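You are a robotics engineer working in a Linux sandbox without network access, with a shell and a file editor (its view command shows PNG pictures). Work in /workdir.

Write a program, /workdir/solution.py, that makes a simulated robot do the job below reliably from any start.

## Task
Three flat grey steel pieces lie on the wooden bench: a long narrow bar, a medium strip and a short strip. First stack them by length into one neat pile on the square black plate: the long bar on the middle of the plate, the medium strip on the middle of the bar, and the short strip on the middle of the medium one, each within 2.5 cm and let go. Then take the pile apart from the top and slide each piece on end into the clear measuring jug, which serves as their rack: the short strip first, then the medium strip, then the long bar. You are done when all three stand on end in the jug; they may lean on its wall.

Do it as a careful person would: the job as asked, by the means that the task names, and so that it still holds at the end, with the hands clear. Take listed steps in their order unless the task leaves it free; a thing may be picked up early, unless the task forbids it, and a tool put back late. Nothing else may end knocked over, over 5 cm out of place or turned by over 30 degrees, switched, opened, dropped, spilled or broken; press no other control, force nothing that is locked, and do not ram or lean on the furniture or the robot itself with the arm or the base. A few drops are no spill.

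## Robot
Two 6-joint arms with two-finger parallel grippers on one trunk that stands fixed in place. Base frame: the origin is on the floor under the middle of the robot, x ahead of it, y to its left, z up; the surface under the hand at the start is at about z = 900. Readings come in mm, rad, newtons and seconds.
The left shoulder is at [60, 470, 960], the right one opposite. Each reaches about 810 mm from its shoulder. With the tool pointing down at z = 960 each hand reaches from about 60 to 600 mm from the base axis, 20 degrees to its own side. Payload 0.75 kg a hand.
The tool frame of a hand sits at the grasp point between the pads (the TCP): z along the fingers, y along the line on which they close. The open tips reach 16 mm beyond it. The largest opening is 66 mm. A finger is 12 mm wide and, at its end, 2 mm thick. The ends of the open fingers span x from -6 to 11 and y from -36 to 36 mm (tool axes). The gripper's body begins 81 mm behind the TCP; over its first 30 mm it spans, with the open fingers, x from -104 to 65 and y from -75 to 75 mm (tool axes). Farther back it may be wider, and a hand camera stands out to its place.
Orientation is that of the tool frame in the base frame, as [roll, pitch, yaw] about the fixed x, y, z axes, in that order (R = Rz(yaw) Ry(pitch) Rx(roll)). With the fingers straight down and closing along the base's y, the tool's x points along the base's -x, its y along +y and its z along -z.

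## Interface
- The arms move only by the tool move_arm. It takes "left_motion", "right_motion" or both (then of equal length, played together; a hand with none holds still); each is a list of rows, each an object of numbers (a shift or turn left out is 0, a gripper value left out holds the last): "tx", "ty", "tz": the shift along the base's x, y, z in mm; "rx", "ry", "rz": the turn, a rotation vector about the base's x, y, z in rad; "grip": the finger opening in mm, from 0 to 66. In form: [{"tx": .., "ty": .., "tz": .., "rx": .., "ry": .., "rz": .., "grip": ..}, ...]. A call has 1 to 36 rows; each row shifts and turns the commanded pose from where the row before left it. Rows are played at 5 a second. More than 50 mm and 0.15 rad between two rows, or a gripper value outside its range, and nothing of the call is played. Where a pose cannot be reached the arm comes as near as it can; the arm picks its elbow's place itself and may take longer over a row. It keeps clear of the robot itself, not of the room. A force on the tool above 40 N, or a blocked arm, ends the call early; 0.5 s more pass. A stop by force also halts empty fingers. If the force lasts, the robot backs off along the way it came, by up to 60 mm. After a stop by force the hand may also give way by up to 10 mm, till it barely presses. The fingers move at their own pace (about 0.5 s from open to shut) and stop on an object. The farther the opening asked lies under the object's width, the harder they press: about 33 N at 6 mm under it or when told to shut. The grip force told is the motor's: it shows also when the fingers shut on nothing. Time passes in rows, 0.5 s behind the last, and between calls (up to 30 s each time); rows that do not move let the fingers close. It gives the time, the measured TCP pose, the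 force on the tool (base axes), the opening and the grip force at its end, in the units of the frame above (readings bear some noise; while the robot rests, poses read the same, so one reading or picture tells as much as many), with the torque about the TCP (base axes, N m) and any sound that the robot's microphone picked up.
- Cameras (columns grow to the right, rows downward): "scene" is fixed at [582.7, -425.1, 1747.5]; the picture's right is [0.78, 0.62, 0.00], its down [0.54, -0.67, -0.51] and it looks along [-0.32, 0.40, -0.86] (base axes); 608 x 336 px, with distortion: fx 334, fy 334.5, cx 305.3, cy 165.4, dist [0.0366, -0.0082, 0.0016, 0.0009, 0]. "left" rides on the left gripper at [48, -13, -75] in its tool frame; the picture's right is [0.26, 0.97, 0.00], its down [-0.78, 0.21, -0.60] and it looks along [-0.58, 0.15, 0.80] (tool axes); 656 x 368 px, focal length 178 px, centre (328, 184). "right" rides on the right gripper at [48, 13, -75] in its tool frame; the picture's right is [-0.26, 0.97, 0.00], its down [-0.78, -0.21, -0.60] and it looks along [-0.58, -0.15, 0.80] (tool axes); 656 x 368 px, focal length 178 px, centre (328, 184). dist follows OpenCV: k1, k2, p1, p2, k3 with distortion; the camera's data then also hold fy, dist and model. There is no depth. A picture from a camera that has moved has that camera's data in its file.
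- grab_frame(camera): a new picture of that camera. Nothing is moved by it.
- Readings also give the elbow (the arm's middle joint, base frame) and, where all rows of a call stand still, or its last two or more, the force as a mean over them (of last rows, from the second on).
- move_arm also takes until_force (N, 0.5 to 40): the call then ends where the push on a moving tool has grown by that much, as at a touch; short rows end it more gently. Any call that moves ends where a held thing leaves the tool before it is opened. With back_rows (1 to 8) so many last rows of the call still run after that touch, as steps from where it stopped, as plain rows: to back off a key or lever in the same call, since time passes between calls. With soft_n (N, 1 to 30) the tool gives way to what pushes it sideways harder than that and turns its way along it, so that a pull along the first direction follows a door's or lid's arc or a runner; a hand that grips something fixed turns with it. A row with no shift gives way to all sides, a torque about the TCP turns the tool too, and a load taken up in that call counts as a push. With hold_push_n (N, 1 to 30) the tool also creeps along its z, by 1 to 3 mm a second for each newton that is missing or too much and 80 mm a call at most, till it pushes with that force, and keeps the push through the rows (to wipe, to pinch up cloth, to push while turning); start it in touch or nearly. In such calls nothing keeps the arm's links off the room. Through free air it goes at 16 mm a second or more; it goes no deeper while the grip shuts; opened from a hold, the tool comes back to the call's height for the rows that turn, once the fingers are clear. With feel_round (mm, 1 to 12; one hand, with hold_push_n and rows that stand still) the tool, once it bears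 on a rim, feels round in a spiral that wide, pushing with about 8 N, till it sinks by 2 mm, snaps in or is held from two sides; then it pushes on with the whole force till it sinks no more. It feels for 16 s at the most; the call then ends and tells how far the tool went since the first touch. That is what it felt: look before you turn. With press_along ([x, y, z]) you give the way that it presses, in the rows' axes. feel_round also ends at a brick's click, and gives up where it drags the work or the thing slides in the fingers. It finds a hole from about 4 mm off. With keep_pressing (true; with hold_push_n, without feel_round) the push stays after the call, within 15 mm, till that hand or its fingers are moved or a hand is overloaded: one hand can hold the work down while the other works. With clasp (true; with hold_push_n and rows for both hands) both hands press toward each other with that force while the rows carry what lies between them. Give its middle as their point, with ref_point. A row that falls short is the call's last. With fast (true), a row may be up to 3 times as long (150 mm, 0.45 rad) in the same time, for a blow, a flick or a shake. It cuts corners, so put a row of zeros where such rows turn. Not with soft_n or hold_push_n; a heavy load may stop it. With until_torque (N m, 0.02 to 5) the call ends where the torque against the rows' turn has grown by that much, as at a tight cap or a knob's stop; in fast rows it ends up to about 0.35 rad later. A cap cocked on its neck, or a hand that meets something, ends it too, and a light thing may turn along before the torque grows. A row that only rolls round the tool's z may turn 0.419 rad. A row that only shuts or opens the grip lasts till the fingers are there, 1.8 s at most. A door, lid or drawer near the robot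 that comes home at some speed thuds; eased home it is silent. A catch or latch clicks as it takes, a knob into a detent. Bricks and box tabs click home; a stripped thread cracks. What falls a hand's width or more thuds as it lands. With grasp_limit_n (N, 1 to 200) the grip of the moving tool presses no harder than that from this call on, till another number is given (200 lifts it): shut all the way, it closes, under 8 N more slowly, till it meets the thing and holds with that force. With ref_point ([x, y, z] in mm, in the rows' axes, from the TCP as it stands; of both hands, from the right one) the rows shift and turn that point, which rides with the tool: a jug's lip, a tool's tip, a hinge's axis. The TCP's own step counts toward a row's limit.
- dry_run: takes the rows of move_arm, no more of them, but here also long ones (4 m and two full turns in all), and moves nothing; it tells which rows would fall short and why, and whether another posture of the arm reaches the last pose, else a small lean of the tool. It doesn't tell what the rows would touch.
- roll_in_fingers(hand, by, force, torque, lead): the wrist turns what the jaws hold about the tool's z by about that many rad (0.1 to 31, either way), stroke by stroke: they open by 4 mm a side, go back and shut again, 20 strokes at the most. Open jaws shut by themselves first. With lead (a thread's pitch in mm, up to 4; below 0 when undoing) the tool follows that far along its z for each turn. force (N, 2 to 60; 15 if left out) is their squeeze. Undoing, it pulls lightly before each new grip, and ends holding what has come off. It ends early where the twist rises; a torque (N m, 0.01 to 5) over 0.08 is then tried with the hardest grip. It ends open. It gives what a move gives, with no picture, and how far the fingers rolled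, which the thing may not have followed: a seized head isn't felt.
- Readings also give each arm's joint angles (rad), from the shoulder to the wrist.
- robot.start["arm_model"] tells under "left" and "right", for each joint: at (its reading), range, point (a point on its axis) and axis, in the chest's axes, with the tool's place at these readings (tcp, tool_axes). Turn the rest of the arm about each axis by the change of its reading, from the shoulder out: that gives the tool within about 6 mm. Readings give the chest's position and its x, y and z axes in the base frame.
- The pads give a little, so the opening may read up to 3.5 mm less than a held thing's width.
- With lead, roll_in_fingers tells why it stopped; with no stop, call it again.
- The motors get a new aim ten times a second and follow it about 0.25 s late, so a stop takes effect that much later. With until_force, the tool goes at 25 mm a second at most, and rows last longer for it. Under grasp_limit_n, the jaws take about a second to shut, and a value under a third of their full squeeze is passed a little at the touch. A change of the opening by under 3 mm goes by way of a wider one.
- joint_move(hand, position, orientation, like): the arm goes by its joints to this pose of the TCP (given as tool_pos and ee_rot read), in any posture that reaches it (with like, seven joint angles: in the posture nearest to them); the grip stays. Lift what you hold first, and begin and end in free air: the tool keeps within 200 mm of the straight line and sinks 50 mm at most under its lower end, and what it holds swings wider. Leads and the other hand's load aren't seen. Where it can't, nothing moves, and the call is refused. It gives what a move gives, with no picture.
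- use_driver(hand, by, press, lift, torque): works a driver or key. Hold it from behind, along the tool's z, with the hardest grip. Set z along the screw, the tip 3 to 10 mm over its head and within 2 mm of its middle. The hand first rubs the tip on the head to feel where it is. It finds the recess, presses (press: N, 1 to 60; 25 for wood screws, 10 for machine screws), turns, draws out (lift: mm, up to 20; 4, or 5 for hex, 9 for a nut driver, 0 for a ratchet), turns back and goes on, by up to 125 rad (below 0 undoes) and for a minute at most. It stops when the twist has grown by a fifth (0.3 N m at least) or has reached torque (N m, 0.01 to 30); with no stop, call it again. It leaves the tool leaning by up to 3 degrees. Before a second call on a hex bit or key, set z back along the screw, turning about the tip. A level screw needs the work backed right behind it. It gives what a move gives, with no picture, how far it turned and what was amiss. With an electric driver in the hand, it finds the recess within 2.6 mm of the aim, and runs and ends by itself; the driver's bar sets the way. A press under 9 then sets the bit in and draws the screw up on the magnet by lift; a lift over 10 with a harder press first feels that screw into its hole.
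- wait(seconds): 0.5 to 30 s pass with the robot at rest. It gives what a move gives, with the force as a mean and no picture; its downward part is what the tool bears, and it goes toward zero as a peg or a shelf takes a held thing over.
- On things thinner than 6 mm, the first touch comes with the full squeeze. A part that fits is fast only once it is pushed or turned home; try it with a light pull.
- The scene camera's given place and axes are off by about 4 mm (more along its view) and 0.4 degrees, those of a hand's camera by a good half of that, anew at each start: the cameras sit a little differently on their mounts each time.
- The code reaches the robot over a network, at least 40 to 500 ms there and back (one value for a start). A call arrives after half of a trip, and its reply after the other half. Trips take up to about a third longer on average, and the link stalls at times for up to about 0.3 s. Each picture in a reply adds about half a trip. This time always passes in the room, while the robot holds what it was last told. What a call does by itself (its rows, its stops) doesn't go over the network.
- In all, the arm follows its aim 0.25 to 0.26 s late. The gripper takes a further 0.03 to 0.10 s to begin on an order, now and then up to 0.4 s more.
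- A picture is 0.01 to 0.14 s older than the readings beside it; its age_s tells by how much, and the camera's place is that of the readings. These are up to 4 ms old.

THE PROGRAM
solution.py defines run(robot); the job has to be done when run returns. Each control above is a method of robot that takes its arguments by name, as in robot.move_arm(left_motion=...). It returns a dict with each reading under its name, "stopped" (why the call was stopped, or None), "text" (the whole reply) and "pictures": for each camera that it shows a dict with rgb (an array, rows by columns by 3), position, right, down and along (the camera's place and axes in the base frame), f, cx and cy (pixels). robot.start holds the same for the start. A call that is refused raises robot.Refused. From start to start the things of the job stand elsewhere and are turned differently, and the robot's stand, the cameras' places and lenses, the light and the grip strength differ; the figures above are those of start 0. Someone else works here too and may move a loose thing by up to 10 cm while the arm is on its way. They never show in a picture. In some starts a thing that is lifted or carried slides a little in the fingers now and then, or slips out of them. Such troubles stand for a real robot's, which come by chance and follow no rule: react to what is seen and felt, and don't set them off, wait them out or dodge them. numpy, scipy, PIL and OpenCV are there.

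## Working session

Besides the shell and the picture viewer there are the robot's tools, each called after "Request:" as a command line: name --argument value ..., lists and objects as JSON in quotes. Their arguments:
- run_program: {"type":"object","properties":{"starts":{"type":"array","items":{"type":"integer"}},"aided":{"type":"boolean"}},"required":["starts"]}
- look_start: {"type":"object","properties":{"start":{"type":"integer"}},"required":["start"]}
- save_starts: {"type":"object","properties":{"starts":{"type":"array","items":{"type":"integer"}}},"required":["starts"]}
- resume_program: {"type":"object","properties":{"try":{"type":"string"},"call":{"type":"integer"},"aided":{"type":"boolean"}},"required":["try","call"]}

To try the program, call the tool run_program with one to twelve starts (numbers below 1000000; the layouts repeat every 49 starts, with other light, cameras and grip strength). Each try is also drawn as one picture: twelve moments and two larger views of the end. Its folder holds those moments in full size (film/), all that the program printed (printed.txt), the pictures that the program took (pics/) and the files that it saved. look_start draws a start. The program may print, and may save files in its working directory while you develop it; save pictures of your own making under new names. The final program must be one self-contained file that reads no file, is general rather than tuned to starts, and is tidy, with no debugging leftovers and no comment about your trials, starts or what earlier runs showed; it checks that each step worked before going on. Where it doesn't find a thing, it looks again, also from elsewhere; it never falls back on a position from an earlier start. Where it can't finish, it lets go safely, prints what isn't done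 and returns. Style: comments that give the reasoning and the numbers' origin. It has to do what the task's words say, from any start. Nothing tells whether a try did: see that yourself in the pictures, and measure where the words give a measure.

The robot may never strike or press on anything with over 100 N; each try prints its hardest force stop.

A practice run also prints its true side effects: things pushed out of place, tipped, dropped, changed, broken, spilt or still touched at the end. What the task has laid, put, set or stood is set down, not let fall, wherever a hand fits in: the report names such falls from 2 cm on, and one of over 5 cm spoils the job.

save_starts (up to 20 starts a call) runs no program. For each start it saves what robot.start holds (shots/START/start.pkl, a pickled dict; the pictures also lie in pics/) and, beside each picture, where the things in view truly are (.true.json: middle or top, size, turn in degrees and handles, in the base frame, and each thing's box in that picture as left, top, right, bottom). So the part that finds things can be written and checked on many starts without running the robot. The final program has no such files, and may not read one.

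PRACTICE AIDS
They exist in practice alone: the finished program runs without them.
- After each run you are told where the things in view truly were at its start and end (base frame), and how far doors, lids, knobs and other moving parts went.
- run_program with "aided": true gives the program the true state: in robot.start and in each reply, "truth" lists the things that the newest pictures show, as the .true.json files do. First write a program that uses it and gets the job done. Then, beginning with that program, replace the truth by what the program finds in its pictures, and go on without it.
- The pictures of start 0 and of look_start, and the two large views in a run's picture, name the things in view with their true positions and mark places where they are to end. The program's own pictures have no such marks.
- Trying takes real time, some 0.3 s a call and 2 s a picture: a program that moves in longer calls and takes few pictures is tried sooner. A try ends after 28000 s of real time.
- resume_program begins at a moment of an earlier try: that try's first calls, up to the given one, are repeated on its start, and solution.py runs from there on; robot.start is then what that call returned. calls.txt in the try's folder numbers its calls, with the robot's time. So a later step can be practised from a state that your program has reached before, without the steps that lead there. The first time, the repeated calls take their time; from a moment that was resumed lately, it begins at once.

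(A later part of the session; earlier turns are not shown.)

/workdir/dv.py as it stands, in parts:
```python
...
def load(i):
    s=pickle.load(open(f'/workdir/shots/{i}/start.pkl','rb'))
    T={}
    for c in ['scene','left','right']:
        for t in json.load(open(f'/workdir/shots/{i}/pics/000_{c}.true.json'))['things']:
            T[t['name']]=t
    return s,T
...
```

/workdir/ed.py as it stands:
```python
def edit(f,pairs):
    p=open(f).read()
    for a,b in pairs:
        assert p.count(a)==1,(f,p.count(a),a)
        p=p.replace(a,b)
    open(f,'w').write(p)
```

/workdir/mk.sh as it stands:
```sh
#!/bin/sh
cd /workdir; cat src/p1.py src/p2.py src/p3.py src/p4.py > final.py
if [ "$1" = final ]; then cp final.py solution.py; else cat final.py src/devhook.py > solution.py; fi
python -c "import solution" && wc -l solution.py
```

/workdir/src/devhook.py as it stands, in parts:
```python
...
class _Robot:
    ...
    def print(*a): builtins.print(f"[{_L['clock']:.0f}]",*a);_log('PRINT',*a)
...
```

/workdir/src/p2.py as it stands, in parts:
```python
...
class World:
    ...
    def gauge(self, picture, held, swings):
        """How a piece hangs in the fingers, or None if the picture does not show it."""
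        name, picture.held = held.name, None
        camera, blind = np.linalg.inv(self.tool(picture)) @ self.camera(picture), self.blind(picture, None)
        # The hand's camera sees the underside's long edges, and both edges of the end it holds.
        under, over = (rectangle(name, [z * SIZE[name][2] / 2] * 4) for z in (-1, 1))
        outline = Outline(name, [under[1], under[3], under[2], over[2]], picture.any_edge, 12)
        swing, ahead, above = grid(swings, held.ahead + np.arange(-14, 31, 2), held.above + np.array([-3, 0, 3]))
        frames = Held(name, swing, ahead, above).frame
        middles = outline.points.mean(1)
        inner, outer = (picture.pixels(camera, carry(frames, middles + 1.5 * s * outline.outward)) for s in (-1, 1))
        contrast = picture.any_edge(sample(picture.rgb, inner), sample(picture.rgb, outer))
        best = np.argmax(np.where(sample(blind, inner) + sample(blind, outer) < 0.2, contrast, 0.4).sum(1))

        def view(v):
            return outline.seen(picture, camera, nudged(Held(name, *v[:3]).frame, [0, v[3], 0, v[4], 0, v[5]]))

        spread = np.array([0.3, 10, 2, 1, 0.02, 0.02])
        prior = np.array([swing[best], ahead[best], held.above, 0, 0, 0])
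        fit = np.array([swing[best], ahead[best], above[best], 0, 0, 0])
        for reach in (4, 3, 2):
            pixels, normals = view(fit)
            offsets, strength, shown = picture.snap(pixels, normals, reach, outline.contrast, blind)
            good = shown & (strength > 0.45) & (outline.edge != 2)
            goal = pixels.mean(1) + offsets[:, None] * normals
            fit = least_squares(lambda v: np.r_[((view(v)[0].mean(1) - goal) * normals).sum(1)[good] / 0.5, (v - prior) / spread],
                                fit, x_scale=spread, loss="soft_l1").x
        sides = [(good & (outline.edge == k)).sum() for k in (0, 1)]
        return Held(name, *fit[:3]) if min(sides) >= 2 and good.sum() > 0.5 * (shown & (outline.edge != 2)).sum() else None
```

View /workdir/dev/a.png

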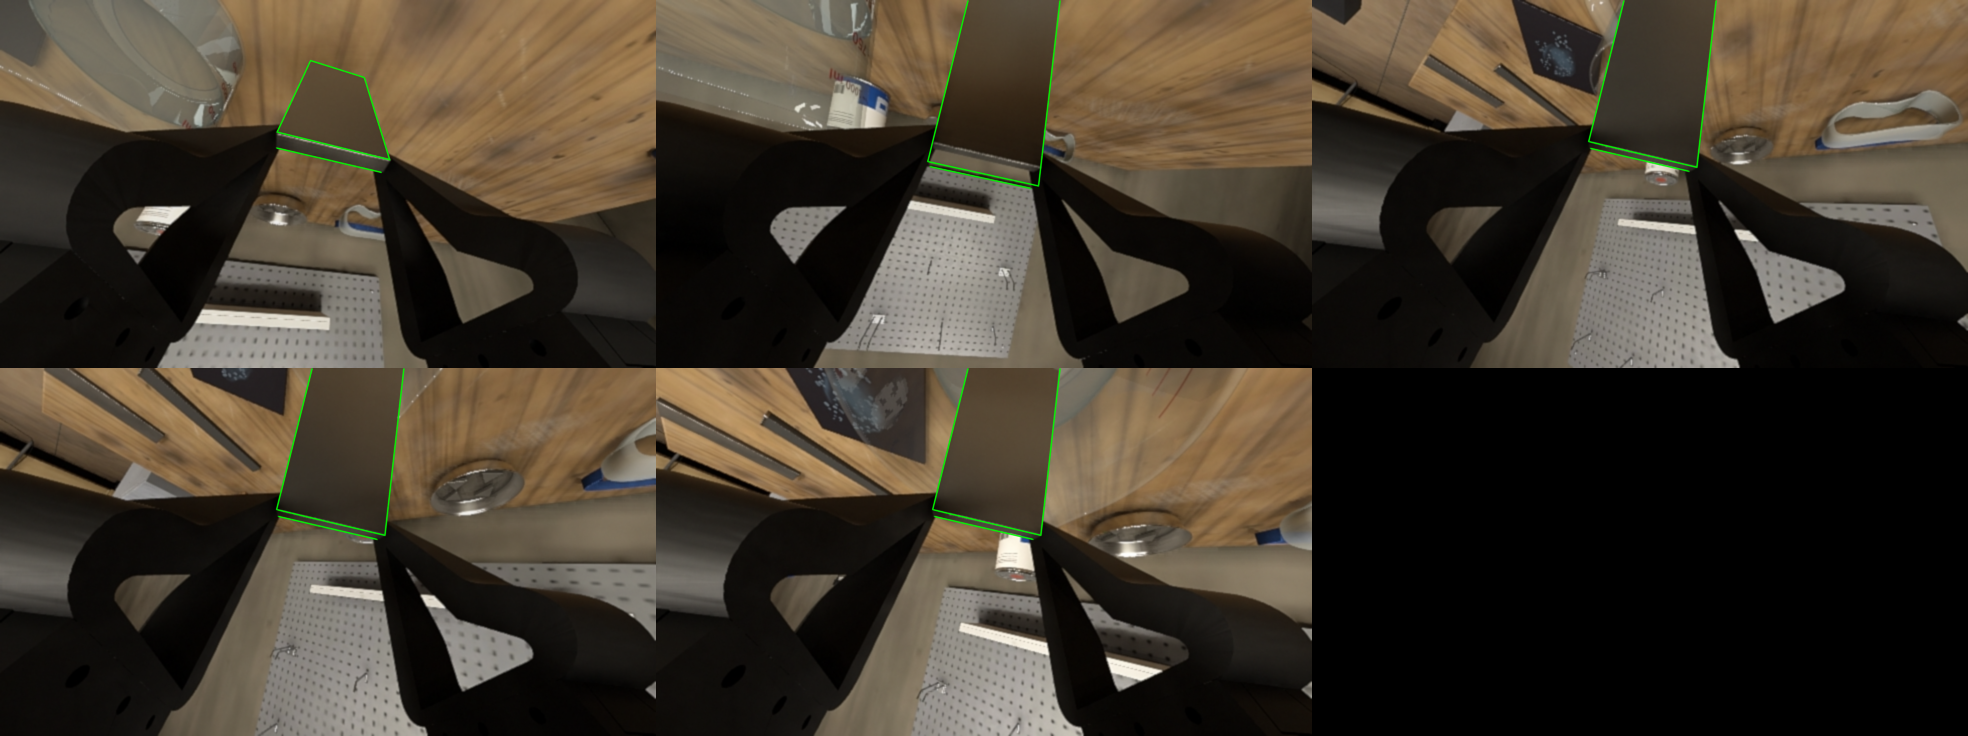

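```bash
cd /workdir; export OMP_NUM_THREADS=1; python - <<'E'
from ed import edit
edit('src/p2.py',[("held.ahead + np.arange(-14, 31, 2), held.above + np.array([-3, 0, 3]))","held.ahead + np.arange(-10, 25, 1.5), np.arange(-7.5, 4, 1.5))"),
("spread = np.array([0.3, 10, 2, 1, 0.02, 0.02])\n        prior = np.array([swing[best], ahead[best], held.above, 0, 0, 0])\n        fit = np.array([swing[best], ahead[best], above[best], 0, 0, 0])",
 "spread = np.array([0.3, 10, 3, 1, 0.02, 0.02])\n        fit = prior = np.array([swing[best], ahead[best], above[best], 0, 0, 0])")])
E
python t8.py; ./mk.sh
```

```text
2 23 (np.float64(9.9), np.float64(49.1), np.float64(-3.6), 'hang', np.float64(13.1), 13, array([-0.9,  0.9,  2.5])) 0.1s
3 55 (np.float64(42.4), np.float64(43.3), np.float64(-4.4), 'hang', np.float64(12.8), 13, array([-3.1,  1.6, 12.2])) 0.1s
4 36 (np.float64(42.5), np.float64(52.3), np.float64(-4.5), 'hang', np.float64(-6.3), -6, array([-1.9,  1.8,  3.3])) 0.1s
5 37 (np.float64(42.2), np.float64(52.2), np.float64(-4.7), 'hang', np.float64(-5.7), -6, array([-1.1,  2. ,  3.1])) 0.1s
6 37 (np.float64(42.0), np.float64(52.2), np.float64(-4.7), 'hang', np.float64(-5.2), -6, array([-1. ,  1.7,  3.1])) 0.1s
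1867 solution.py
```

Request:
run_program --starts '[13]' --aided true

```text
start 13: the program ran to its end; ended at 699 s after 514 calls; force stops 2, the hardest at 40 N; side effects: jug tipped; spilled 497 ml or g; jug was pushed out of place; butt left is still touched; something was spilt; picture: runs/010_start13/film.png
truly, at the start (base frame, mm): sawn flat bar middle [496.0, -238.0, 905.0], turned -180.0 degrees; scaly cover plate middle [436.0, -73.0, 903.0], turned -138.0 degrees; long butt strip middle [379.0, -389.0, 904.0], turned -180.0 degrees; short butt strip middle [453.0, 253.0, 904.0], turned -180.0 degrees; jug top [451.0, 115.0, 904.0], turned 176.0 degrees; water jug middle [436.0, 116.0, 972.0], turned 176.0 degrees; right fitting bench drawer middle [498.0, -179.0, 778.0], slid to 0.0 (shut 0.0, open 415.0)
truly, at the end (base frame, mm): sawn flat bar middle [439.0, -78.0, 911.0], turned 162.0 degrees; scaly cover plate middle [436.0, -73.0, 903.0], turned -138.0 degrees; long butt strip middle [408.0, 82.0, 1149.0], turned 3.0 degrees; short butt strip middle [440.0, 84.0, 914.0], turned -155.0 degrees; jug top [497.0, 119.0, 950.0], turned 115.0 degrees; water jug middle [429.0, 104.0, 951.0], turned 115.0 degrees; lid middle [800.0, -10.0, 1019.0], turned -180.0 degrees
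truly, parts that move: right fitting bench drawer slides from 0 (shut) to 415 (open) mm: 0 at the start, 0 to 0 on the way, 0 at the end; left fitting bench drawer slides from 0 (shut) to 415 (open) mm: 0 at the start, 0 to 0 on the way, 0 at the end; vice jaw slides from 0 (shut) to 80 (open) mm: -0 at the start, -0 to -0 on the way, -0 at the end
[124] Trying again: the long bar does not lie where it was put.
[261] Trying again: a finger has come down on something beside the short strip.
[296] Trying again: a finger has come down on something beside the short strip.
[336] Trying again: a finger has come down on something beside the short strip.
[464] Trying again: the medium strip does not lie at the height thought.
[552] Trying again: the left arm was stopped: stopped in row 3 (left hand): the force on the tool passed its limit at 40 N (the readings are from after the stop); the commanded pose is now the measured one.
[555] Trying again: the left arm was stopped: stopped in row 5 (left hand): the force on the tool passed its limit at 40 N (the readings are from after the stop); the commanded pose is now the measured one.
[588] Trying again: the medium strip has slipped out of the fingers.
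[698] Trying again: the medium strip does not go into the jug.
[698] Given up: the medium strip does not go into the jug.
calls 514 looks 61 cpu 78
```

```bash
cd /workdir; cut -c1-330 runs/010_start13/log.txt | head -130
```

```text
[ 12    12] take_stock 
[ 15    18]   travel left [ 300.  560. 1180.] yt[-0. 20.] off [-1.3  2.1  0.8] room 39
[ 18    23]   travel right [ 300. -560. 1180.] yt[-0. 20.] off [ 0.3 -0.9  0.8] room 39
[ 19    23]   look#0 scene cam [-0.2 -0.4  0.7] found {'pla': 1.0, 'lon': 1.0, 'med': 1.0, 'sho': 1.0, 'jug': 0.9} pla=1.00 lon=1.00 med=1.00 sho=1.00 jug=0.75 seen ['lon', 'sho', 'pla', 'med', 'jug'] pla[-2.3 -0.8 -0.3] lon[-2.7  1.5 -0.1] med[-3.7  2.3  0.9] sho[-1.8 -0.1 -0.1] jug[-2.5 -0.2  0. ] H30 9.0s
[ 22    36]   travel right [ 389. -398. 1074.] yt[15. -0.] off [ 1.9 -1.3 -0.6] room 355
[ 23    36]   look#1 right cam [ 2.8  3.5 -3.3] found {'pla': 1.0, 'lon': 1.0, 'med': 1.0, 'f': 1.0}  seen [] pla[-1.7 -1.1 -0.3] lon[-2.8  0.4  0.3] med[-2.5  1.9  0.5] sho[-1.5 -0.6 -0.1] jug[-2.1 -0.7  0. ] H30 0.7s
[ 26    41]   travel right [ 440. -151. 1044.] yt[28. 10.] off [ 2.2 -0.1  0.4] room 121
[ 27    41]   look#2 right cam [-4.3 -2.6  1.5] found {'pla': 1.0, 'lon': 1.0, 'jug': 1.0, 'f': 0.9}  seen [] pla[-2.  -1.  -0.3] lon[-3.4  0.2  0.6] med[-3.6  0.9  0.3] sho[-0.8 -0.4 -0.2] jug[-1.5 -0.3  0. ] H46 0.5s
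[ 30    48]   travel right [ 300. -560. 1180.] yt[-0. 20.] off [-0.9 -1.5  0.4] room 565
[ 33    53]   travel left [ 458.  264. 1125.] yt[-29.  -0.] off [ 1.1 -1.4 -0.6] room 69
[ 34    53]   look#3 left cam [ 4.7  0.2 -3.3] found {'pla': 1.0, 'sho': 1.0, 'jug': 1.0, 'f': 1.0}  seen [] pla[-2.2 -1.  -0.3] lon[-3.6  0.1  0.6] med[-3.8  0.9  0.3] sho[-1.3 -0.3 -0.3] jug[-1.7 -0.4  0. ] H30 0.5s
[ 37    60]   travel left [ 321.  -90. 1034.] yt[-56.  30.] off [-0.3  0.8 -1.2] room 69
[ 38    60]   look#4 left cam [-2.1 -0.3 -0.6] found {'pla': 1.0, 'lon': 1.0, 'med': 1.0, 'f': 1.0}  seen [] pla[-2.1 -1.2 -0.3] lon[-3.3 -0.1  0.6] med[-3.7  0.5  0.3] sho[-1.4 -0.6 -0.3] jug[-1.7 -0.7  0. ] H30 0.2s
[ 41    65]   travel left [ 430.  148. 1121.] yt[-42.  10.] off [-1.3 -1.3  0.6] room 60
[ 42    65]   look#5 left cam [ 0.  -0.1  0. ] found {'pla': 1.0, 'sho': 1.0, 'jug': 1.0, 'f': 0.8} jug=0.98/0 seen ['jug'] pla[-2.2 -1.2 -0.3] lon[-3.3 -0.1  0.6] med[-3.7  0.5  0.3] sho[-1.5 -0.4 -0.3] jug[-1.7 -0.6  0. ] H23 0.3s
[ 45    70]   travel left [ 232.   45. 1186.] yt[-42.  20.] off [-1.9 -0.2  1.7] room 162
[ 46    70]   look#6 left cam [-0.2  1.2  0. ] found {'pla': 1.0, 'lon': 1.0, 'sho': 1.0, 'jug': 1.0, 'f': 1.0} jug=0.92/3 seen ['jug'] pla[-2.2 -1.5 -0.3] lon[-3.4 -0.4  0.6] med[-3.7  0.1  0.3] sho[-1.7 -0.5 -0.3] jug[-1.7 -0.7  0. ] H16 0.3s
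[ 49    76]   travel left [ 483.  385. 1162.] yt[-42.  30.] off [ 0.3  1.  -1.7] room 196
[ 50    76]   look#7 left cam [-0.6  0.1 -0.4] found {'pla': 1.0, 'med': 1.0, 'sho': 1.0, 'jug': 1.0, 'f': 1.0} jug=0.78/7 seen ['jug'] pla[-2.3 -1.4 -0.3] lon[-3.4 -0.3  0.6] med[-3.8  0.3  0.3] sho[-1.8 -0.3 -0.2] jug[-1.8 -0.6  0. ] H16 0.3s
[ 53    81]   travel left [ 246.  332. 1131.] yt[ 2. 40.] off [-1.3 -0.7  2.8] room 201
[ 54    81]   look#8 left cam [ 0.8 -0.5 -0.3] found {'pla': 1.0, 'lon': 0.9, 'sho': 1.0, 'jug': 1.0, 'f': 1.0} jug=0.86/6 seen ['jug'] pla[-2.3 -1.5 -0.2] lon[-3.4 -0.5  0.6] med[-3.8  0.1  0.3] sho[-1.8 -0.3 -0.2] jug[-1.7 -0.6  0. ] H16 0.3s
[ 54    81] pick  right long bar 0.00 
[ 57    86]   travel left [ 300.  560. 1180.] yt[-0. 20.] off [-0.4 -1.4  0.3] room 381
[ 60    92]   travel right [ 487. -239.  962.] yt[ 1. 10.] off [-0.6 -1.8 -2.3] room 178
[ 61    92]   look#9 right cam [ 1.3 -0.2 -0.2] found {'pla': 1.0, 'lon': 1.0, 'med': 1.0, 'f': 1.0} lon=0.58/1 seen ['lon'] pla[-2.2 -1.6 -0.2] lon[-3.3 -1.   0.2] med[-3.6 -0.4  0.3] sho[-1.6 -0.4 -0.2] jug[-1.6 -0.7  0. ] H16 0.6s
[ 62    93]   grip (np.float64(46.0),) -> 46.0
[ 70   100]   lower -> -0.1 off [0.8 0.1 0.1]
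[ 71   102]   grip (0, 200.0) -> 29.8
[ 73   104] put  right  ['plate']
[ 76   109]   travel right [429. -73. 968.] yt[-18.  10.] off [ 2.7  0.2 -1.4] room 16 held err [-5.1 -2.   1.9] tilt 1 z [946.0, 958.0]
[ 77   109]   look#10 right cam [-1.7  1.8 -0.5] found {'pla': 1.0, 'med': 1.0} pla=0.43/1 seen [] pla[-1.9 -1.6 -0.2] med[-3.3 -0.2  0.4] sho[-1.4 -0.4 -0.2] jug[-1.3 -0.7  0. ] H16 0.3s
[ 86   118]   lower -> 1.9 off [-0.8 -1.7  5.5] held err [-5.7  1.6  1.5] tilt 0 z [910.0, 920.0]
[ 86   118] let_go  right
[ 87   120]   grip (46,) -> 45.9
[ 90   124]   grip (66.0,) -> 66.1
[ 91   124]   look#11 right cam [-1.4  1.8  0.1] found {'pla': 1.0, 'med': 1.0, 'lon': 1.0, 'f': 0.7} lon=0.58/7 seen [] pla[-3.2 -0.4 -0.2] med[-4.5  1.1  0.4] sho[-2.5  0.8 -0.3] jug[-2.5  0.5  0. ] lon[-4.4  0.2 -0.5] H16 1.8s
[ 91   124] PRINT Trying again: the long bar does not lie where it was put.
[ 91   124] free_hands 
[ 92   127]   grip (66.0,) -> 65.9
[ 93   128]   grip (66.0,) -> 66.1
[ 93   128] take_stock 
[ 96   135]   travel right [ 300. -560. 1180.] yt[-0. 20.] off [ 0.4 -0.2  3.5] room 566
[ 97   135]   look#12 scene cam [-0.2 -0.2 -0.2] found {'pla': 1.0, 'med': 1.0, 'sho': 1.0, 'jug': 0.9, 'lon': 1.0} pla=0.17/13 lon=0.89/0 med=0.98/2 sho=0.97/2 jug=0.84/5 seen ['lon', 'med', 'jug', 'sho'] pla[-3.2 -0.3 -0.2] med[-4.6  1.3  0.3] sho[-2.5  0.8 -0.3] jug[-2.5  0.5  0. ] lon[-4.3  0.2 -0.6] H8 0.7s
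[ 97   135] pick  right medium strip 0.00 
[100   141]   travel right [ 364. -388.  961.] yt[ 0. 15.] off [-2.3  0.2 -0.1] room 336
[101   141]   look#13 right cam [-1.7 -0.5  2.1] found {'med': 1.0, 'f': 1.0} med=0.67/2 seen ['med'] pla[-2.9 -0.4 -0.2] med[-4.1  0.9  0.2] sho[-2.4  0.7 -0.2] jug[-2.3  0.4  0. ] lon[-4.   0.  -0.6] H8 0.5s
[104   144]   grip (np.float64(66.0),) -> 66.1
[113   153]   lower -> 0.0 off [-0.4 -0.9  0.2]
[114   154]   grip (0, 200.0) -> 49.8
[116   157] put  right  ['plate', 'long bar']
[119   163]   travel right [425. -75. 977.] yt[-19.  15.] off [ 1.1  0.5 -2. ] room 26 held err [-6.9  1.1  2.5] tilt 2 z [952.0, 965.0]
[120   163]   look#14 right cam [ 1.  -0.3 -0.9] found {'pla': 1.0} pla=0.21/27 lon=0.35/62 seen [] pla[-2.9 -0.4 -0.2] sho[-2.4  0.7 -0.2] jug[-2.3  0.4  0. ] lon[-4.  -0.  -0.6] H8 1.5s
[129   173]   lower -> 2.2 off [-0.5 -0.2  2.4] held err [-5.5  1.7  2.4] tilt 0 z [916.0, 925.0]
[129   173] let_go  right
[130   175]   grip (66,) -> 65.6
[133   179]   grip (66.0,) -> 65.6
[134   179]   look#15 right cam [-0.8  1.6 -0.2] found {'pla': 1.0, 'med': 1.0, 'f': 0.9} med=0.64/1 seen ['med'] pla[-3.6  0.3 -0.2] sho[-3.1  1.4 -0.2] jug[-3.  1.  0.] lon[-4.7  0.7 -0.6] med[-4.1  0.2  0.2] H8 2.3s
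[134   179]   relay? short strip ['61.29', 'left', '0.00', '[ 320.  -160.     2.1]']
[134   179] pick  left short strip 0.00 
[137   191]   travel right [ 300. -560. 1180.] yt[-0. 20.] off [-1.1  1.   1.9] room 567
[141   198]   travel left [412. 255. 949.] yt[-0. 45.] off [-0.6 -2.2 -2.4] room 38
[142   198]   look#16 left cam [ 0.3  0.2 -0.7] found {'sho': 1.0, 'jug': 1.0, 'f': 1.0} sho=0.88/1 seen ['sho'] pla[-3.6  0.2 -0.2] sho[-3.   1.3 -0.2] jug[-3.  1.  0.] lon[-4.7  0.6 -0.6] med[-4.1  0.2  0.2] H8 0.9s
[145   202]   grip (np.float64(66.0),) -> 65.9
[153   209]   lower -> 2.0 off [ 1.8 -1.2  2.2]
[154   211]   grip (0, 200.0) -> 49.8
[156   213] put  left  ['plate', 'long bar', 'medium strip']
[159   223]   travel left [402. -68. 975.] yt[-19.  45.] off [ 0.1  1.1 -1.1] room 50 held err [-4.8  1.5 -0. ] tilt 1 z [955.0, 964.0]
[160   223]   look#17 left cam [ 1.1 -0.4  1. ] found {'jug': 0.8} pla=0.15/84 lon=0.33/79 med=0.32/9 seen [] pla[-3.6  0.2 -0.2] jug[-3.  1.  0.] lon[-4.7  0.6 -0.6] med[-4.   0.2  0.2] H6 4.4s
[167   234]   lower -> 0.8 off [ 1.6 -0.1  3.6] held err [-4.4  1.2  0.6] tilt 0 z [927.0, 935.0]
[167   234] let_go  left
[168   235]   grip (66,) -> 65.9
[171   238]   grip (66.0,) -> 65.9
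[172   238]   look#18 left cam [-1.1 -0.5 -0.1] found {'pla': 1.0, 'jug': 0.7, 'sho': 1.0, 'f': 1.0} sho=0.73/1 seen ['sho'] pla[-3.5  0.4 -0.2] jug[-3.   1.2  0. ] lon[-4.6  0.8 -0.6] med[-4.   0.4  0.1] sho[-3.5  0.6 -0.7] H4 1.0s
[172   238] racking left -42
[172   238] pick  left short strip -40.00
[173   241]   travel left [372. -58. 981.] yt[-19.  35.] off [-1.3  0.4 -2.8] room 64
[174   241]   look#19 left cam [-0.1  0.6 -1. ] found {'pla': 1.0, 'jug': 1.0, 'sho': 1.0, 'f': 0.9} sho=0.75/1 seen ['sho'] pla[-3.5  0.4 -0.2] jug[-3.   1.2  0. ] lon[-4.6  0.8 -0.6] med[-3.9  0.4  0.1] sho[-3.5  0.6 -0.7] H4 0.5s
[176   244]   grip (6,) -> 6.4
[187   254]   lower -> 0.8 off [-0.4 -0.3  0.9]
[190   258]   grip (np.float64(66.0),) -> 65.2
[193   261]   lower -> 29.5 off [-8.3  4.4 51. ]
[193   261] PRINT Trying again: a finger has come down on something beside the short strip.
[193   261] free_hands 
[194   262]   grip (66.0,) -> 65.2
[195   263]   grip (66.0,) -> 65.6
[195   263] take_stock 
[198   270]   travel left [ 300.  560. 1180.] yt[-0. 20.] off [0.8 1.3 0.8] room 393
[199   270]   look#20 scene cam [-0.2 -0.   0.1] found {'pla': 1.0, 'jug': 0.8, 'lon': 1.0, 'med': 1.0, 'sho': 0.9} pla=-0.01/21 lon=0.53/17 med=0.63/44 sho=0.71/11 jug=0.84/6 seen ['jug', 'sho'] pla[-3.5  0.4 -0.2] jug[-2.9  1.2  0. ] lon[-4.5  0.8 -0.6] med[-3.9  0.4  0.1] sho[-2.6  0.6  0.3] H4 1.6s
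[199   270] racking left -42
[199   270] pick  left short strip -40.00
[202   281]   travel left [372. -58. 981.] yt[-19.  35.] off [-2.5 -2.5 -0.1] room 65
[203   281]   look#21 left cam [ 0.1 -0.2  0.7] found {'pla': 1.0, 'jug': 1.0, 'sho': 1.0, 'f': 1.0} sho=0.70/1 seen ['sho'] pla[-3.4  0.4 -0.3] jug[-2.9  1.2  0. ] lon[-4.4  0.8 -0.6] med[-3.9  0.4  0.1] sho[-2.6  0.6  0.3] H4 1.1s
[205   284]   grip (6,) -> 5.9
[211   290]   lower -> 1.5 off [ 1.2 -1.2  3. ]
[214   294]   grip (np.float64(66.0),) -> 65.9
[217   296]   lower -> 30.9 off [-12.5   3.5  52.4]
[217   296] PRINT Trying again: a finger has come down on something beside the short strip.
[217   296] free_hands 
[218   297]   grip (66.0,) -> 65.9
[219   298]   grip (66.0,) -> 65.6
[219   298] take_stock 
[222   306]   travel left [ 300.  560. 1180.] yt[-0. 20.] off [ 2.  -0.3  3. ] room 391
[223   306]   look#22 scene cam [-0.1 -0.   0.1] found {'pla': 1.0, 'jug': 0.9, 'lon': 1.0, 'med': 1.0, 'sho': 0.9} pla=-0.01/21 lon=0.53/14 med=0.63/44 sho=0.71/11 jug=0.84/6 seen ['jug', 'sho'] pla[-3.3  0.4 -0.3] jug[-2.8  1.2  0. ] lon[-4.3  0.8 -0.6] med[-3.8  0.4  0.1] sho[-2.8  0.7  0.3] H4 3.0s
[223   306] racking left -42
[223   306] pick  left short strip -40.00
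[226   318]   travel left [372. -58. 981.] yt[-19.  35.] off [-2.1 -2.2 -0.4] room 64
[227   318]   look#23 left cam [-0.1  0.2  0.3] found {'pla': 1.0, 'jug': 1.0, 'sho': 1.0, 'f': 1.0} sho=0.70/3 seen ['sho'] pla[-3.2  0.4 -0.3] jug[-2.8  1.2  0. ] lon[-4.3  0.8 -0.6] med[-3.8  0.4  0.1] sho[-2.8  0.7  0.2] H4 0.9s
[229   322]   grip (6,) -> 5.7
[237   329]   lower -> 1.4 off [-0.2  0.6  1.4]
[240   333]   grip (np.float64(66.0),) -> 65.8
[244   336]   lower -> 25.4 off [-10.9   5.   48.1]
[244   336] PRINT Trying again: a finger has come down on something beside the short strip.
[244   336] free_hands 
[245   337]   grip (66.0,) -> 65.8
[246   338]   grip (66.0,) -> 65.6
[246   338] take_stock 
[249   346]   travel left [ 300.  560. 1180.] yt[-0. 20.] off [-0.9 -0.2 -0.3] room 391
[250   346]   look#24 scene cam [-0.1 -0.   0.1] found {'pla': 1.0, 'jug': 0.9, 'lon': 1.0, 'med': 1.0, 'sho': 0.9} pla=-0.01/21 lon=0.53/16 med=0.63/44 sho=0.71/11 jug=0.85/6 seen ['jug', 'sho'] pla[-3.2  0.4 -0.3] jug[-2.7  1.2  0. ] lon[-4.2  0.7 -0.6] med[-3.7  0.4  0.1] sho[-1.9 -0.3  0.2] H3 3.2s
[250   346] racking left -42
[250   346] pick  left short strip -40.00
[253   359]   travel left [372. -58. 981.] yt[-19.  35.] off [-0.1  1.1 -0.5] room 62
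[254   359]   look#25 left cam [-0.  -0.1  0.2] found {'pla': 1.0, 'jug': 1.0, 'sho': 1.0, 'f': 1.0} sho=0.67/1 seen ['sho'] pla[-3.2  0.4 -0.3] jug[-2.7  1.2  0. ] lon[-4.2  0.7 -0.6] med[-3.7  0.4  0.1] sho[-1.9 -0.3  0.2] H3 2.2s
[255   362]   grip (6,) -> 6.7
[262   369]   lower -> 1.4 off [ 0.7 -1.4  1.5]
[265   373]   grip (np.float64(66.0),) -> 66.1
[273   380]   lower -> None off [ 0.1  0.6 -1.2]
[274   382]   grip (0, 12.0) -> 49.8
[274   382] stand_up  left 0.52
[279   388]   gauge#26 ok tilt 46 swing 30->25.2 ahead 40->41.0 above -3.1 true hang 20 err [-3.   1.  -0.8]
[280   389]   grip (0,) -> 49.9 held err [-3.1  0.7 -0.4] tilt 70 z [964.0, 1081.0]
```

View /workdir/runs/010_start13/film.png

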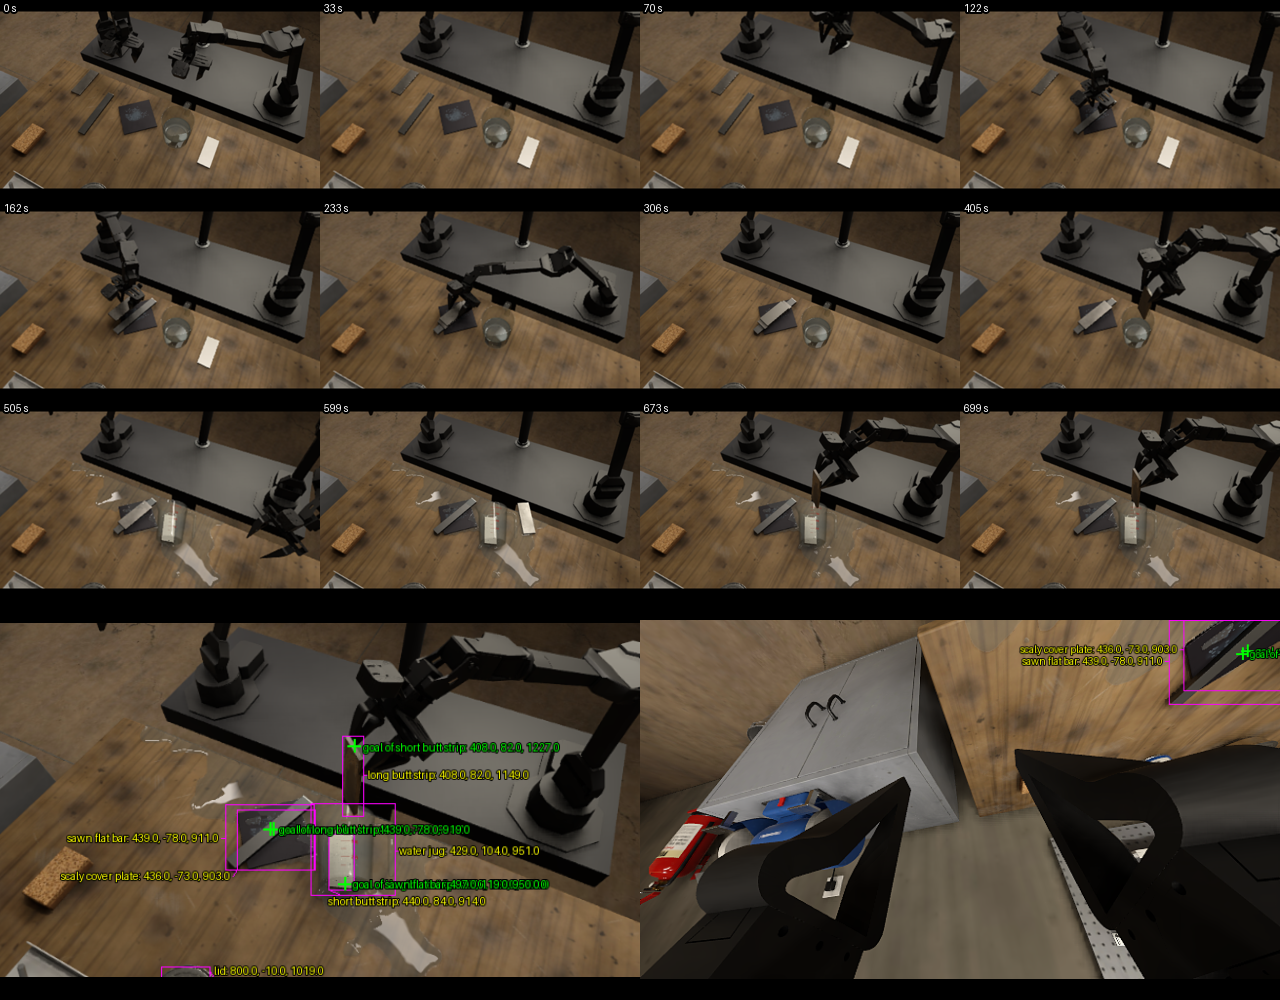

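```bash
cd /workdir; cut -c1-300 runs/010_start13/log.txt | sed -n 130,165p; cat > cl.py <<'E'
import pickle,sys,numpy as np
np.set_printoptions(precision=1,suppress=True,linewidth=220)
L=pickle.load(open(sys.argv[1]+'/log.pkl','rb'));a,b=int(sys.argv[2]),int(sys.argv[3]);last={}
for i,(k,kw,r) in enumerate(L['calls']):
    h='left' if 'left_motion' in kw else 'right' if 'right_motion' in kw else None
    if h and a<=i+1<=b:
        rows=kw[h+'_motion'];d=np.array([[q.get(x,0) for x in('tx','ty','tz','rx','ry','rz')] for q in rows]).sum(0);p=np.array(r[h+'_tool_pos'])
        T={t['name']:t for t in r.get('truth') or []}
        print(i+1,h[0],len(rows),'cmd',d[:3],d[3:]*57.3,'got',p-last[h],'at',p,'F',r[h+'_contact_force'],'w',r[h+'_gripper_width'],rows[0].get('grip',''),*[(n[:5],T[n]['centre'],T[n].get('tilt')) for n in T if any(n.startswith(x) for x in sys.argv[4:])])
    elif a<=i+1<=b: print(i+1,k,kw)
    for s in('left','right'):
        if s+'_tool_pos' in r: last[s]=np.array(r[s+'_tool_pos'])
E
python cl.py runs/010_start13 185 194; python cl.py runs/010_start13 286 325 short water
```

```text
[280   389]   grip (0,) -> 49.9 held err [-3.1  0.7 -0.4] tilt 70 z [964.0, 1081.0]
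[280   389] slide_in  left -0.74
[283   398]   travel left [ 531.  275. 1067.] yt[-42.  20.] off [-0.8  0.7  4.6] room 90 held err [-1.8  0.7 -0.6] tilt 95 z [957.0, 1078.0]
[284   398]   gauge#27 ok tilt 20 swing 25->24.6 ahead 41->40.4 above -4.0 true hang -5 err [-2.1  1.8 -0.4]
[284   398]   look#28 left cam [-0.3  1.4  1.8] found {'jug': 1.0, 'med': 1.0} jug=0.56/5 seen ['jug'] pla[-3.1  0.4 -0.3] jug[-2.6  1.1  0. ] lon[-4.2  0.7 -0.6] med[-3.8 -1.5  0. ] H3 0.3s
[288   405]   travel left [ 432.  130. 1189.] yt[-42.  33.] off [-3.8  1.4  3.6] room 33 held err [-3.8  1.3  2. ] tilt 82 z [1076.0, 1196.0]
[289   405]   look#29 scene cam [-0.2 -0.   0.1] found {'pla': 1.0, 'jug': 0.9, 'lon': 1.0, 'med': 1.0} jug=0.76/4 seen ['jug'] pla[-3.1  0.3 -0.3] jug[-2.6  1.1  0. ] lon[-4.1  0.7 -0.7] med[-3.8 -1.4  0.1] H4 0.3s
[290   405]   gauge#30 ok tilt 33 swing 25->24.9 ahead 40->40.8 above -3.5 true hang 8 err [-2.7  1.5  1.4]
[313   427]   lower -> 1.1 off [ 2.2 -1.   1.7] held err [-2.7  0.1  1.1] tilt 100 z [905.0, 1024.0]
[313   427] leave_jug  left short strip
[314   433]   grip (58,) -> 54.0
[319   441]   grip (66.0,) -> 65.7
[320   441]   look#31 left cam [ 0.6 -0.8  0.9] found {'pla': 1.0, 'jug': 0.4, 'med': 1.0, 'f': 0.9} jug=0.55/13 seen ['jug'] pla[-3.1  0.3 -0.3] jug[-1.6  5.3 -0. ] lon[-4.1  0.6 -0.7] med[-3.9 -1.2  0. ] H4 0.4s
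[320   441] pick  left medium strip -47.00
[324   447]   travel left [368. -56. 975.] yt[-19.  30.] off [-1.2 -1.5 -1.9] room 63
[325   447]   look#32 left cam [ 1.2 -2.2 -2.3] found {'pla': 0.7, 'jug': 0.0, 'med': 0.9, 'f': 0.9} med=0.59/2 seen ['med'] pla[-3.1  0.3 -0.3] jug[14.2 87.3  0. ] lon[-4.2  0.6 -0.7] med[-3.7 -1.   0. ] H4 1.1s
[334   456]   grip (6,) -> 6.3
[342   464]   lower -> 19.8 off [-8.7  4.2 19.5]
[342   464] PRINT Trying again: the medium strip does not lie at the height thought.
[342   464] free_hands 
[343   465]   grip (66.0,) -> 65.6
[346   469]   grip (66.0,) -> 65.6
[347   470]   grip (66.0,) -> 65.6
[347   470] take_stock 
[350   478]   travel left [ 300.  560. 1180.] yt[-0. 20.] off [-0.4 -1.   4. ] room 392
[351   478]   look#33 scene cam [-0.2 -0.1  0.1] found {'pla': 0.9, 'jug': 0.0, 'lon': 1.0, 'med': 1.0} pla=0.32/36 lon=0.54/81 med=0.80/2 jug=0.50/32 seen ['med'] pla[-3.   0.3 -0.3] jug[18.2 34.6  0. ] lon[-4.1  0.6 -0.7] med[-3.8 -0.9  0.1] H4 1.8s
[354   486]   travel left [ 430.  150. 1121.] yt[-42.  10.] off [ 0.1  1.5 -0.6] room 59
[355   486]   look#34 left cam [-1.7  1.3  0.9] found {'pla': 0.0, 'lon': 1.0, 'jug': 0.6, 'f': 0.9} jug=0.58/26 seen ['jug'] pla[-3.   0.3 -0.3] lon[-4.   0.6 -0.7] med[-3.7 -0.9  0. ] jug[29.2 11.8  0. ] H40 0.8s
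[357   489]   travel left [ 394.  171. 1165.] yt[-43.  20.] off [ 0.5 -0.6  5. ] room 111
[358   489]   look#35 left cam [-0.3  0.2 -0.1] found {'pla': 0.6, 'lon': 0.8, 'med': 0.6, 'jug': 0.6, 'f': 0.9} jug=0.56/4 seen ['jug'] pla[-3.   0.3 -0.3] lon[-4.   0.6 -0.7] med[-3.7 -0.8  0. ] jug[29.1 11.5  0. ] H38 0.3s
[361   494]   travel left [ 565.  228. 1067.] yt[-65.  30.] off [ 3.1 -0.8 -1.3] room 66
[362   494]   look#36 left cam [ 0.4 -0.1  0.3] found {'lon': 0.5, 'jug': 0.0, 'f': 1.0} jug=0.44/105 seen [] pla[-3.   0.3 -0.3] lon[-4.   0.6 -0.7] med[-3.7 -0.9  0.1] jug[29.1 11.5  0. ] H38 0.2s
[365   499]   travel left [ 297.  -13. 1108.] yt[-21.  30.] off [ 0.5 -0.2 -0.4] room 80
[366   499]   look#37 left cam [ 0.4 -1.  -0.2] found {'pla': 0.9, 'lon': 0.7, 'med': 0.9, 'jug': 0.1, 'f': 1.0} jug=0.54/64 seen [] pla[-3.   0.3 -0.3] lon[-4.   0.6 -0.7] med[-3.7 -0.8  0. ] jug[29.1 11.5  0. ] H38 0.5s
[369   506]   travel left [ 444.  413. 1094.] yt[-43.  50.] off [-0.2 -0.1  0.8] room 194
[370   506]   look#38 left cam [-0.3  1.  -0.2] found {'lon': 1.0, 'med': 0.7, 'jug': 0.0, 'f': 1.0} jug=0.40/20 seen [] pla[-3.   0.3 -0.3] lon[-4.   0.6 -0.7] med[-3.7 -0.8  0. ] jug[29.1 11.5  0. ] H38 0.4s
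185 l 1 cmd [ 1.5 -1.3 -2.5] [-0.1 -0.   0. ] got [ 0.4  0.3 -0.7] at [397.9 -69.7 951.4] F [-8.1, 15.9, 2.2] w 6.4 
186 l 1 cmd [ 1.1 -1.6 -2.5] [-0.3  0.  -0. ] got [ 0.4 -1.  -0.1] at [398.3 -70.7 951.3] F [-11.9, 22.7, 1.6] w 6.4 
187 l 1 cmd [0.  0.  6.2] [0. 0. 0.] got [ 0.3 -0.9  0.1] at [398.6 -71.6 951.4] F [-13.1, 27.7, -3.8] w 6.6 
188 l 5 cmd [-19.1   6.4  28.7] [-0.  0. -0.] got [-13.1   4.7   5.4] at [385.5 -66.9 956.8] F [13.1, -29.2, 1.3] w 6.6 
189 l 1 cmd [-6.   1.7 23.3] [-1.7 -0.7 -0.2] got [-8.3  0.8 23. ] at [377.2 -66.1 979.8] F [10.9, -24.3, 2.0] w 6.6 
190 l 1 cmd [0 0 0] [0. 0. 0.] got [-0.2  0.2  0.1] at [377.  -65.9 979.9] F [11.8, -27.7, 2.2] w 65.2 66.0
191 l 1 cmd [  6.7  -0.3 -12. ] [-0.5 -0.  -0.1] got [  3.9   0.1 -10.8] at [380.9 -65.8 969.1] F [11.4, -29.2, 2.8] w 65.2 
192 l 1 cmd [ 10.   -2.8 -12. ] [ 0.  -0.2  0.5] got [8.2 0.3 5.3] at [389.1 -65.5 974.4] F [-10.3, 20.8, -3.5] w 65.2 
193 l 1 cmd [ 0.   0.  19.3] [0. 0. 0.] got [ 1.6 -1.3 21.7] at [390.7 -66.8 996.1] F [-10.5, 21.9, -6.5] w 65.2 
194 l 1 cmd [0 0 0] [0. 0. 0.] got [0.1 0.  0.1] at [390.8 -66.8 996.2] F [-7.6, 15.1, -3.6] w 65.2 66.0
286 l 8 cmd [-69.2 -96.4 103.3] [-10.2 -10.4   0.8] got [ -65.8 -101.6  107.2] at [ 450.6  164.1 1207.4] F [22.4, -15.9, 15.8] w 49.9  ('short', [454.0, 165.0, 1152.0], 84) ('water', [436.0, 116.0, 972.0], 0)
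287 l 4 cmd [-14.9 -38.5 -19.6] [-1.4  0.2  0.9] got [-18.8 -35.8  -7.8] at [ 431.8  128.3 1199.6] F [9.8, -7.3, 9.5] w 49.9  ('short', [437.0, 128.0, 1144.0], 81) ('water', [436.0, 116.0, 972.0], 0)
288 l 1 cmd [  3.9  -2.7 -11.8] [0.9 1.5 0.1] got [ 0.1 -1.3 -8.2] at [ 431.9  127.  1191.4] F [-13.3, 11.9, -17.8] w 49.9  ('short', [436.0, 127.0, 1136.0], 82) ('water', [436.0, 116.0, 972.0], 0)
289 grab_frame {'camera': 'scene'}
290 grab_frame {'camera': 'left'}
291 l 1 cmd [ 3.3 -1.  -3.3] [0.1 0.1 0.2] got [ 2.1 -0.8 -3.3] at [ 434.   126.2 1188.1] F [-10.3, 9.9, -11.8] w 49.9  ('short', [438.0, 127.0, 1133.0], 83) ('water', [436.0, 116.0, 972.0], 0)
292 l 1 cmd [  2.7  -1.6 -11.9] [ 0.4  0.2 -0.1] got [ 3.7 -2.4 -7. ] at [ 437.7  123.8 1181.1] F [2.8, -2.7, 6.0] w 49.9  ('short', [441.0, 124.0, 1125.0], 83) ('water', [436.0, 116.0, 972.0], 0)
293 l 1 cmd [  0.5  -0.5 -11.8] [ 0.8  0.8 -0.1] got [  1.   -0.3 -15. ] at [ 438.7  123.5 1166.1] F [5.8, -5.4, 7.4] w 49.9  ('short', [442.0, 125.0, 1110.0], 84) ('water', [436.0, 116.0, 972.0], 0)
294 l 1 cmd [  2.8  -3.2 -11.8] [ 0.8  1.1 -0.2] got [ 1.9 -1.8 -8.4] at [ 440.6  121.7 1157.7] F [2.3, -2.4, 6.2] w 49.9  ('short', [443.0, 123.0, 1102.0], 85) ('water', [436.0, 116.0, 972.0], 0)
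295 l 1 cmd [  2.7  -3.1 -11.8] [ 1.   1.1 -0.1] got [  2.8  -3.5 -15. ] at [ 443.4  118.2 1142.7] F [-7.8, 8.4, -8.8] w 49.9  ('short', [445.0, 121.0, 1087.0], 86) ('water', [436.0, 116.0, 972.0], 0)
296 l 1 cmd [  3.2  -2.6 -11.9] [0.7 0.8 0.3] got [ 2.8 -2.  -9.4] at [ 446.2  116.2 1133.3] F [1.4, -1.3, 4.5] w 49.9  ('short', [447.0, 119.0, 1078.0], 87) ('water', [436.0, 116.0, 972.0], 0)
297 l 1 cmd [  2.5  -2.4 -12. ] [ 1.   0.9 -0. ] got [  3.   -1.9 -11.6] at [ 449.2  114.3 1121.7] F [3.1, -2.0, 6.0] w 49.9  ('short', [449.0, 118.0, 1066.0], 89) ('water', [436.0, 116.0, 972.0], 0)
298 l 1 cmd [  2.   -2.8 -12. ] [0.8 0.9 0. ] got [  2.3  -2.1 -12.1] at [ 451.5  112.2 1109.6] F [3.3, -1.7, 4.9] w 49.9  ('short', [450.0, 117.0, 1054.0], 90) ('water', [436.0, 116.0, 972.0], 0)
299 l 1 cmd [  2.3  -3.1 -12.1] [0.7 0.9 0. ] got [  2.5  -2.9 -14. ] at [ 454.   109.3 1095.6] F [-3.9, 4.9, -2.8] w 49.9  ('short', [452.0, 115.0, 1041.0], 91) ('water', [436.0, 116.0, 972.0], 0)
300 l 1 cmd [  2.8  -2.9 -12.1] [ 0.6  0.8 -0.1] got [  2.1  -2.7 -11.9] at [ 456.1  106.6 1083.7] F [-3.4, 3.2, -1.2] w 49.9  ('short', [453.0, 113.0, 1029.0], 92) ('water', [436.0, 116.0, 972.0], 0)
301 l 1 cmd [  3.2  -2.5 -12.2] [ 0.7  0.7 -0. ] got [  2.8  -2.5 -11.2] at [ 458.9  104.1 1072.5] F [-0.3, 0.2, 1.8] w 49.9  ('short', [455.0, 111.0, 1018.0], 93) ('water', [436.0, 116.0, 972.0], 0)
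302 l 1 cmd [  2.8  -2.2 -12.2] [ 0.9  0.9 -0. ] got [  2.4  -1.9 -15.2] at [ 461.3  102.2 1057.3] F [-9.6, 8.6, -6.2] w 49.9  ('short', [457.0, 110.0, 1003.0], 95) ('water', [436.0, 116.0, 972.0], 0)
303 l 1 cmd [  3.7  -3.2 -12.3] [ 0.8  0.8 -0. ] got [  3.2  -2.9 -14.9] at [ 464.5   99.3 1042.4] F [-18.9, 16.4, -14.6] w 49.9  ('short', [459.0, 108.0, 988.0], 96) ('water', [436.0, 116.0, 972.0], 0)
304 l 1 cmd [  3.6  -3.2 -12.3] [0.8 0.7 0. ] got [  4.2  -3.6 -12.1] at [ 468.7   95.7 1030.3] F [-19.2, 18.1, -13.4] w 49.9  ('short', [462.0, 106.0, 976.0], 97) ('water', [436.0, 116.0, 972.0], 0)
305 l 1 cmd [-0.1 -0.  -2.6] [-0.   0.3  0. ] got [ 0.2 -0.3 -1.2] at [ 468.9   95.4 1029.1] F [-11.9, 11.3, -7.1] w 49.9  ('short', [462.0, 105.0, 975.0], 97) ('water', [436.0, 116.0, 972.0], 0)
306 l 1 cmd [-0.1  0.  -2.6] [-0.   0.3  0. ] got [-0.6 -1.2  0. ] at [ 468.3   94.2 1029.1] F [0.6, -0.5, 2.0] w 49.9  ('short', [462.0, 104.0, 975.0], 97) ('water', [436.0, 116.0, 972.0], 0)
307 l 1 cmd [ 0.5  1.2 -2.6] [0.4 0.1 0.1] got [-0.1  0.1 -2. ] at [ 468.2   94.3 1027.1] F [4.2, -4.6, 4.6] w 49.9  ('short', [461.0, 104.0, 973.0], 97) ('water', [436.0, 116.0, 972.0], 0)
308 l 1 cmd [ 1.   0.8 -2.6] [0.4 0.1 0.1] got [ 0.   0.9 -4.4] at [ 468.2   95.2 1022.7] F [-11.3, 10.4, -7.4] w 49.9  ('short', [461.0, 105.0, 969.0], 98) ('water', [436.0, 116.0, 972.0], 0)
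309 l 1 cmd [ 2.  -1.  -2.5] [0.2 0.  0. ] got [ 0.7 -0.2 -3.6] at [ 468.9   95.  1019.1] F [-14.9, 13.2, -8.9] w 49.9  ('short', [461.0, 106.0, 966.0], 98) ('water', [436.0, 116.0, 972.0], 0)
310 l 1 cmd [ 2.  -1.4 -2.5] [0.  0.1 0.1] got [ 1.5  0.  -1.9] at [ 470.4   95.  1017.2] F [-15.9, 15.0, -6.7] w 49.9  ('short', [463.0, 105.0, 964.0], 98) ('water', [436.0, 116.0, 972.0], 0)
311 l 1 cmd [ 0.6 -1.6 -2.5] [-0.   0.1  0. ] got [ 0.8 -0.2  0.1] at [ 471.2   94.8 1017.3] F [-18.4, 16.3, -4.6] w 49.9  ('short', [464.0, 105.0, 964.0], 99) ('water', [436.0, 116.0, 973.0], 0)
312 l 1 cmd [-0.2 -1.4 -2.5] [-0.   0.2 -0.3] got [ 1.2 -1.3 -0.2] at [ 472.4   93.5 1017.1] F [-19.4, 17.5, -4.6] w 49.9  ('short', [464.0, 104.0, 964.0], 99) ('water', [436.0, 115.0, 973.0], 0)
313 l 1 cmd [0.  0.  6.8] [0. 0. 0.] got [ 0.8 -1.1  0.5] at [ 473.2   92.4 1017.6] F [-21.1, 19.4, -11.9] w 49.9  ('short', [465.0, 104.0, 964.0], 100) ('water', [434.0, 113.0, 973.0], 0)
314 l 1 cmd [0 0 0] [0. 0. 0.] got [-0.8 -0.3  0.2] at [ 472.4   92.1 1017.8] F [0.3, -0.4, 1.4] w 54.0 58.0 ('short', [473.0, 97.0, 962.0], 109) ('water', [435.0, 110.0, 973.0], 0)
315 wait {'seconds': 1}
316 l 4 cmd [-0.   0.  29.3] [ 0. -0.  0.] got [ 1.2 -1.1 32.2] at [ 473.5   91.  1050. ] F [-19.2, 18.6, -11.9] w 57.7  ('short', [473.0, 97.0, 962.0], 109) ('water', [435.0, 110.0, 972.0], 0)
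317 l 1 cmd [-1.1  1.1  7.8] [ 0.4  0.4 -0.1] got [-1.1  0.8  8. ] at [ 472.4   91.8 1058. ] F [-21.3, 19.2, -12.5] w 57.7  ('short', [473.0, 97.0, 962.0], 109) ('water', [435.0, 110.0, 972.0], 0)
318 l 5 cmd [ 0.   0.3 38.5] [ 0.1 -0.1  0. ] got [ 1.1 -0.3 39. ] at [ 473.5   91.5 1097. ] F [-22.3, 20.4, -16.3] w 57.7  ('short', [473.0, 97.0, 962.0], 109) ('water', [435.0, 110.0, 972.0], 0)
319 l 1 cmd [0 0 0] [0. 0. 0.] got [ 0.1 -0.1  0.2] at [ 473.6   91.4 1097.2] F [0.7, 0.2, 0.4] w 65.7 66.0 ('short', [473.0, 97.0, 962.0], 109) ('water', [435.0, 110.0, 972.0], 0)
320 grab_frame {'camera': 'left'}
321 l 2 cmd [-12.9 -26.3 -20.4] [-1.5 -1.6  3.9] got [-10.2 -28.6 -39.7] at [ 463.4   62.8 1057.5] F [25.1, -24.5, 11.5] w 65.7  ('short', [473.0, 97.0, 962.0], 109) ('water', [435.0, 110.0, 972.0], 0)
322 l 4 cmd [-59.2 -84.7 -50.7] [-5.5 -7.3 13.2] got [-56.7 -78.8 -27.4] at [ 406.7  -16.  1030.1] F [6.7, -8.1, 11.1] w 66.0  ('short', [475.0, 44.0, 968.0], 121) ('water', [452.0, 76.0, 983.0], 16)
323 l 4 cmd [-36.1 -44.8 -56.9] [-0.7 -0.7  6. ] got [-45.9 -46.3 -64.2] at [360.8 -62.3 965.9] F [-5.7, 10.4, 1.2] w 66.0  ('short', [440.0, -5.0, 942.0], 145) ('water', [423.0, 32.0, 972.0], 71)
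324 l 1 cmd [9.8 1.5 7.3] [-0.4 -1.2  0.3] got [8.6 0.  5.3] at [369.4 -62.3 971.2] F [-13.1, 28.3, -8.7] w 65.6  ('short', [434.0, 27.0, 922.0], 172) ('water', [428.0, 42.0, 964.0], 78)
325 grab_frame {'camera': 'left'}
```

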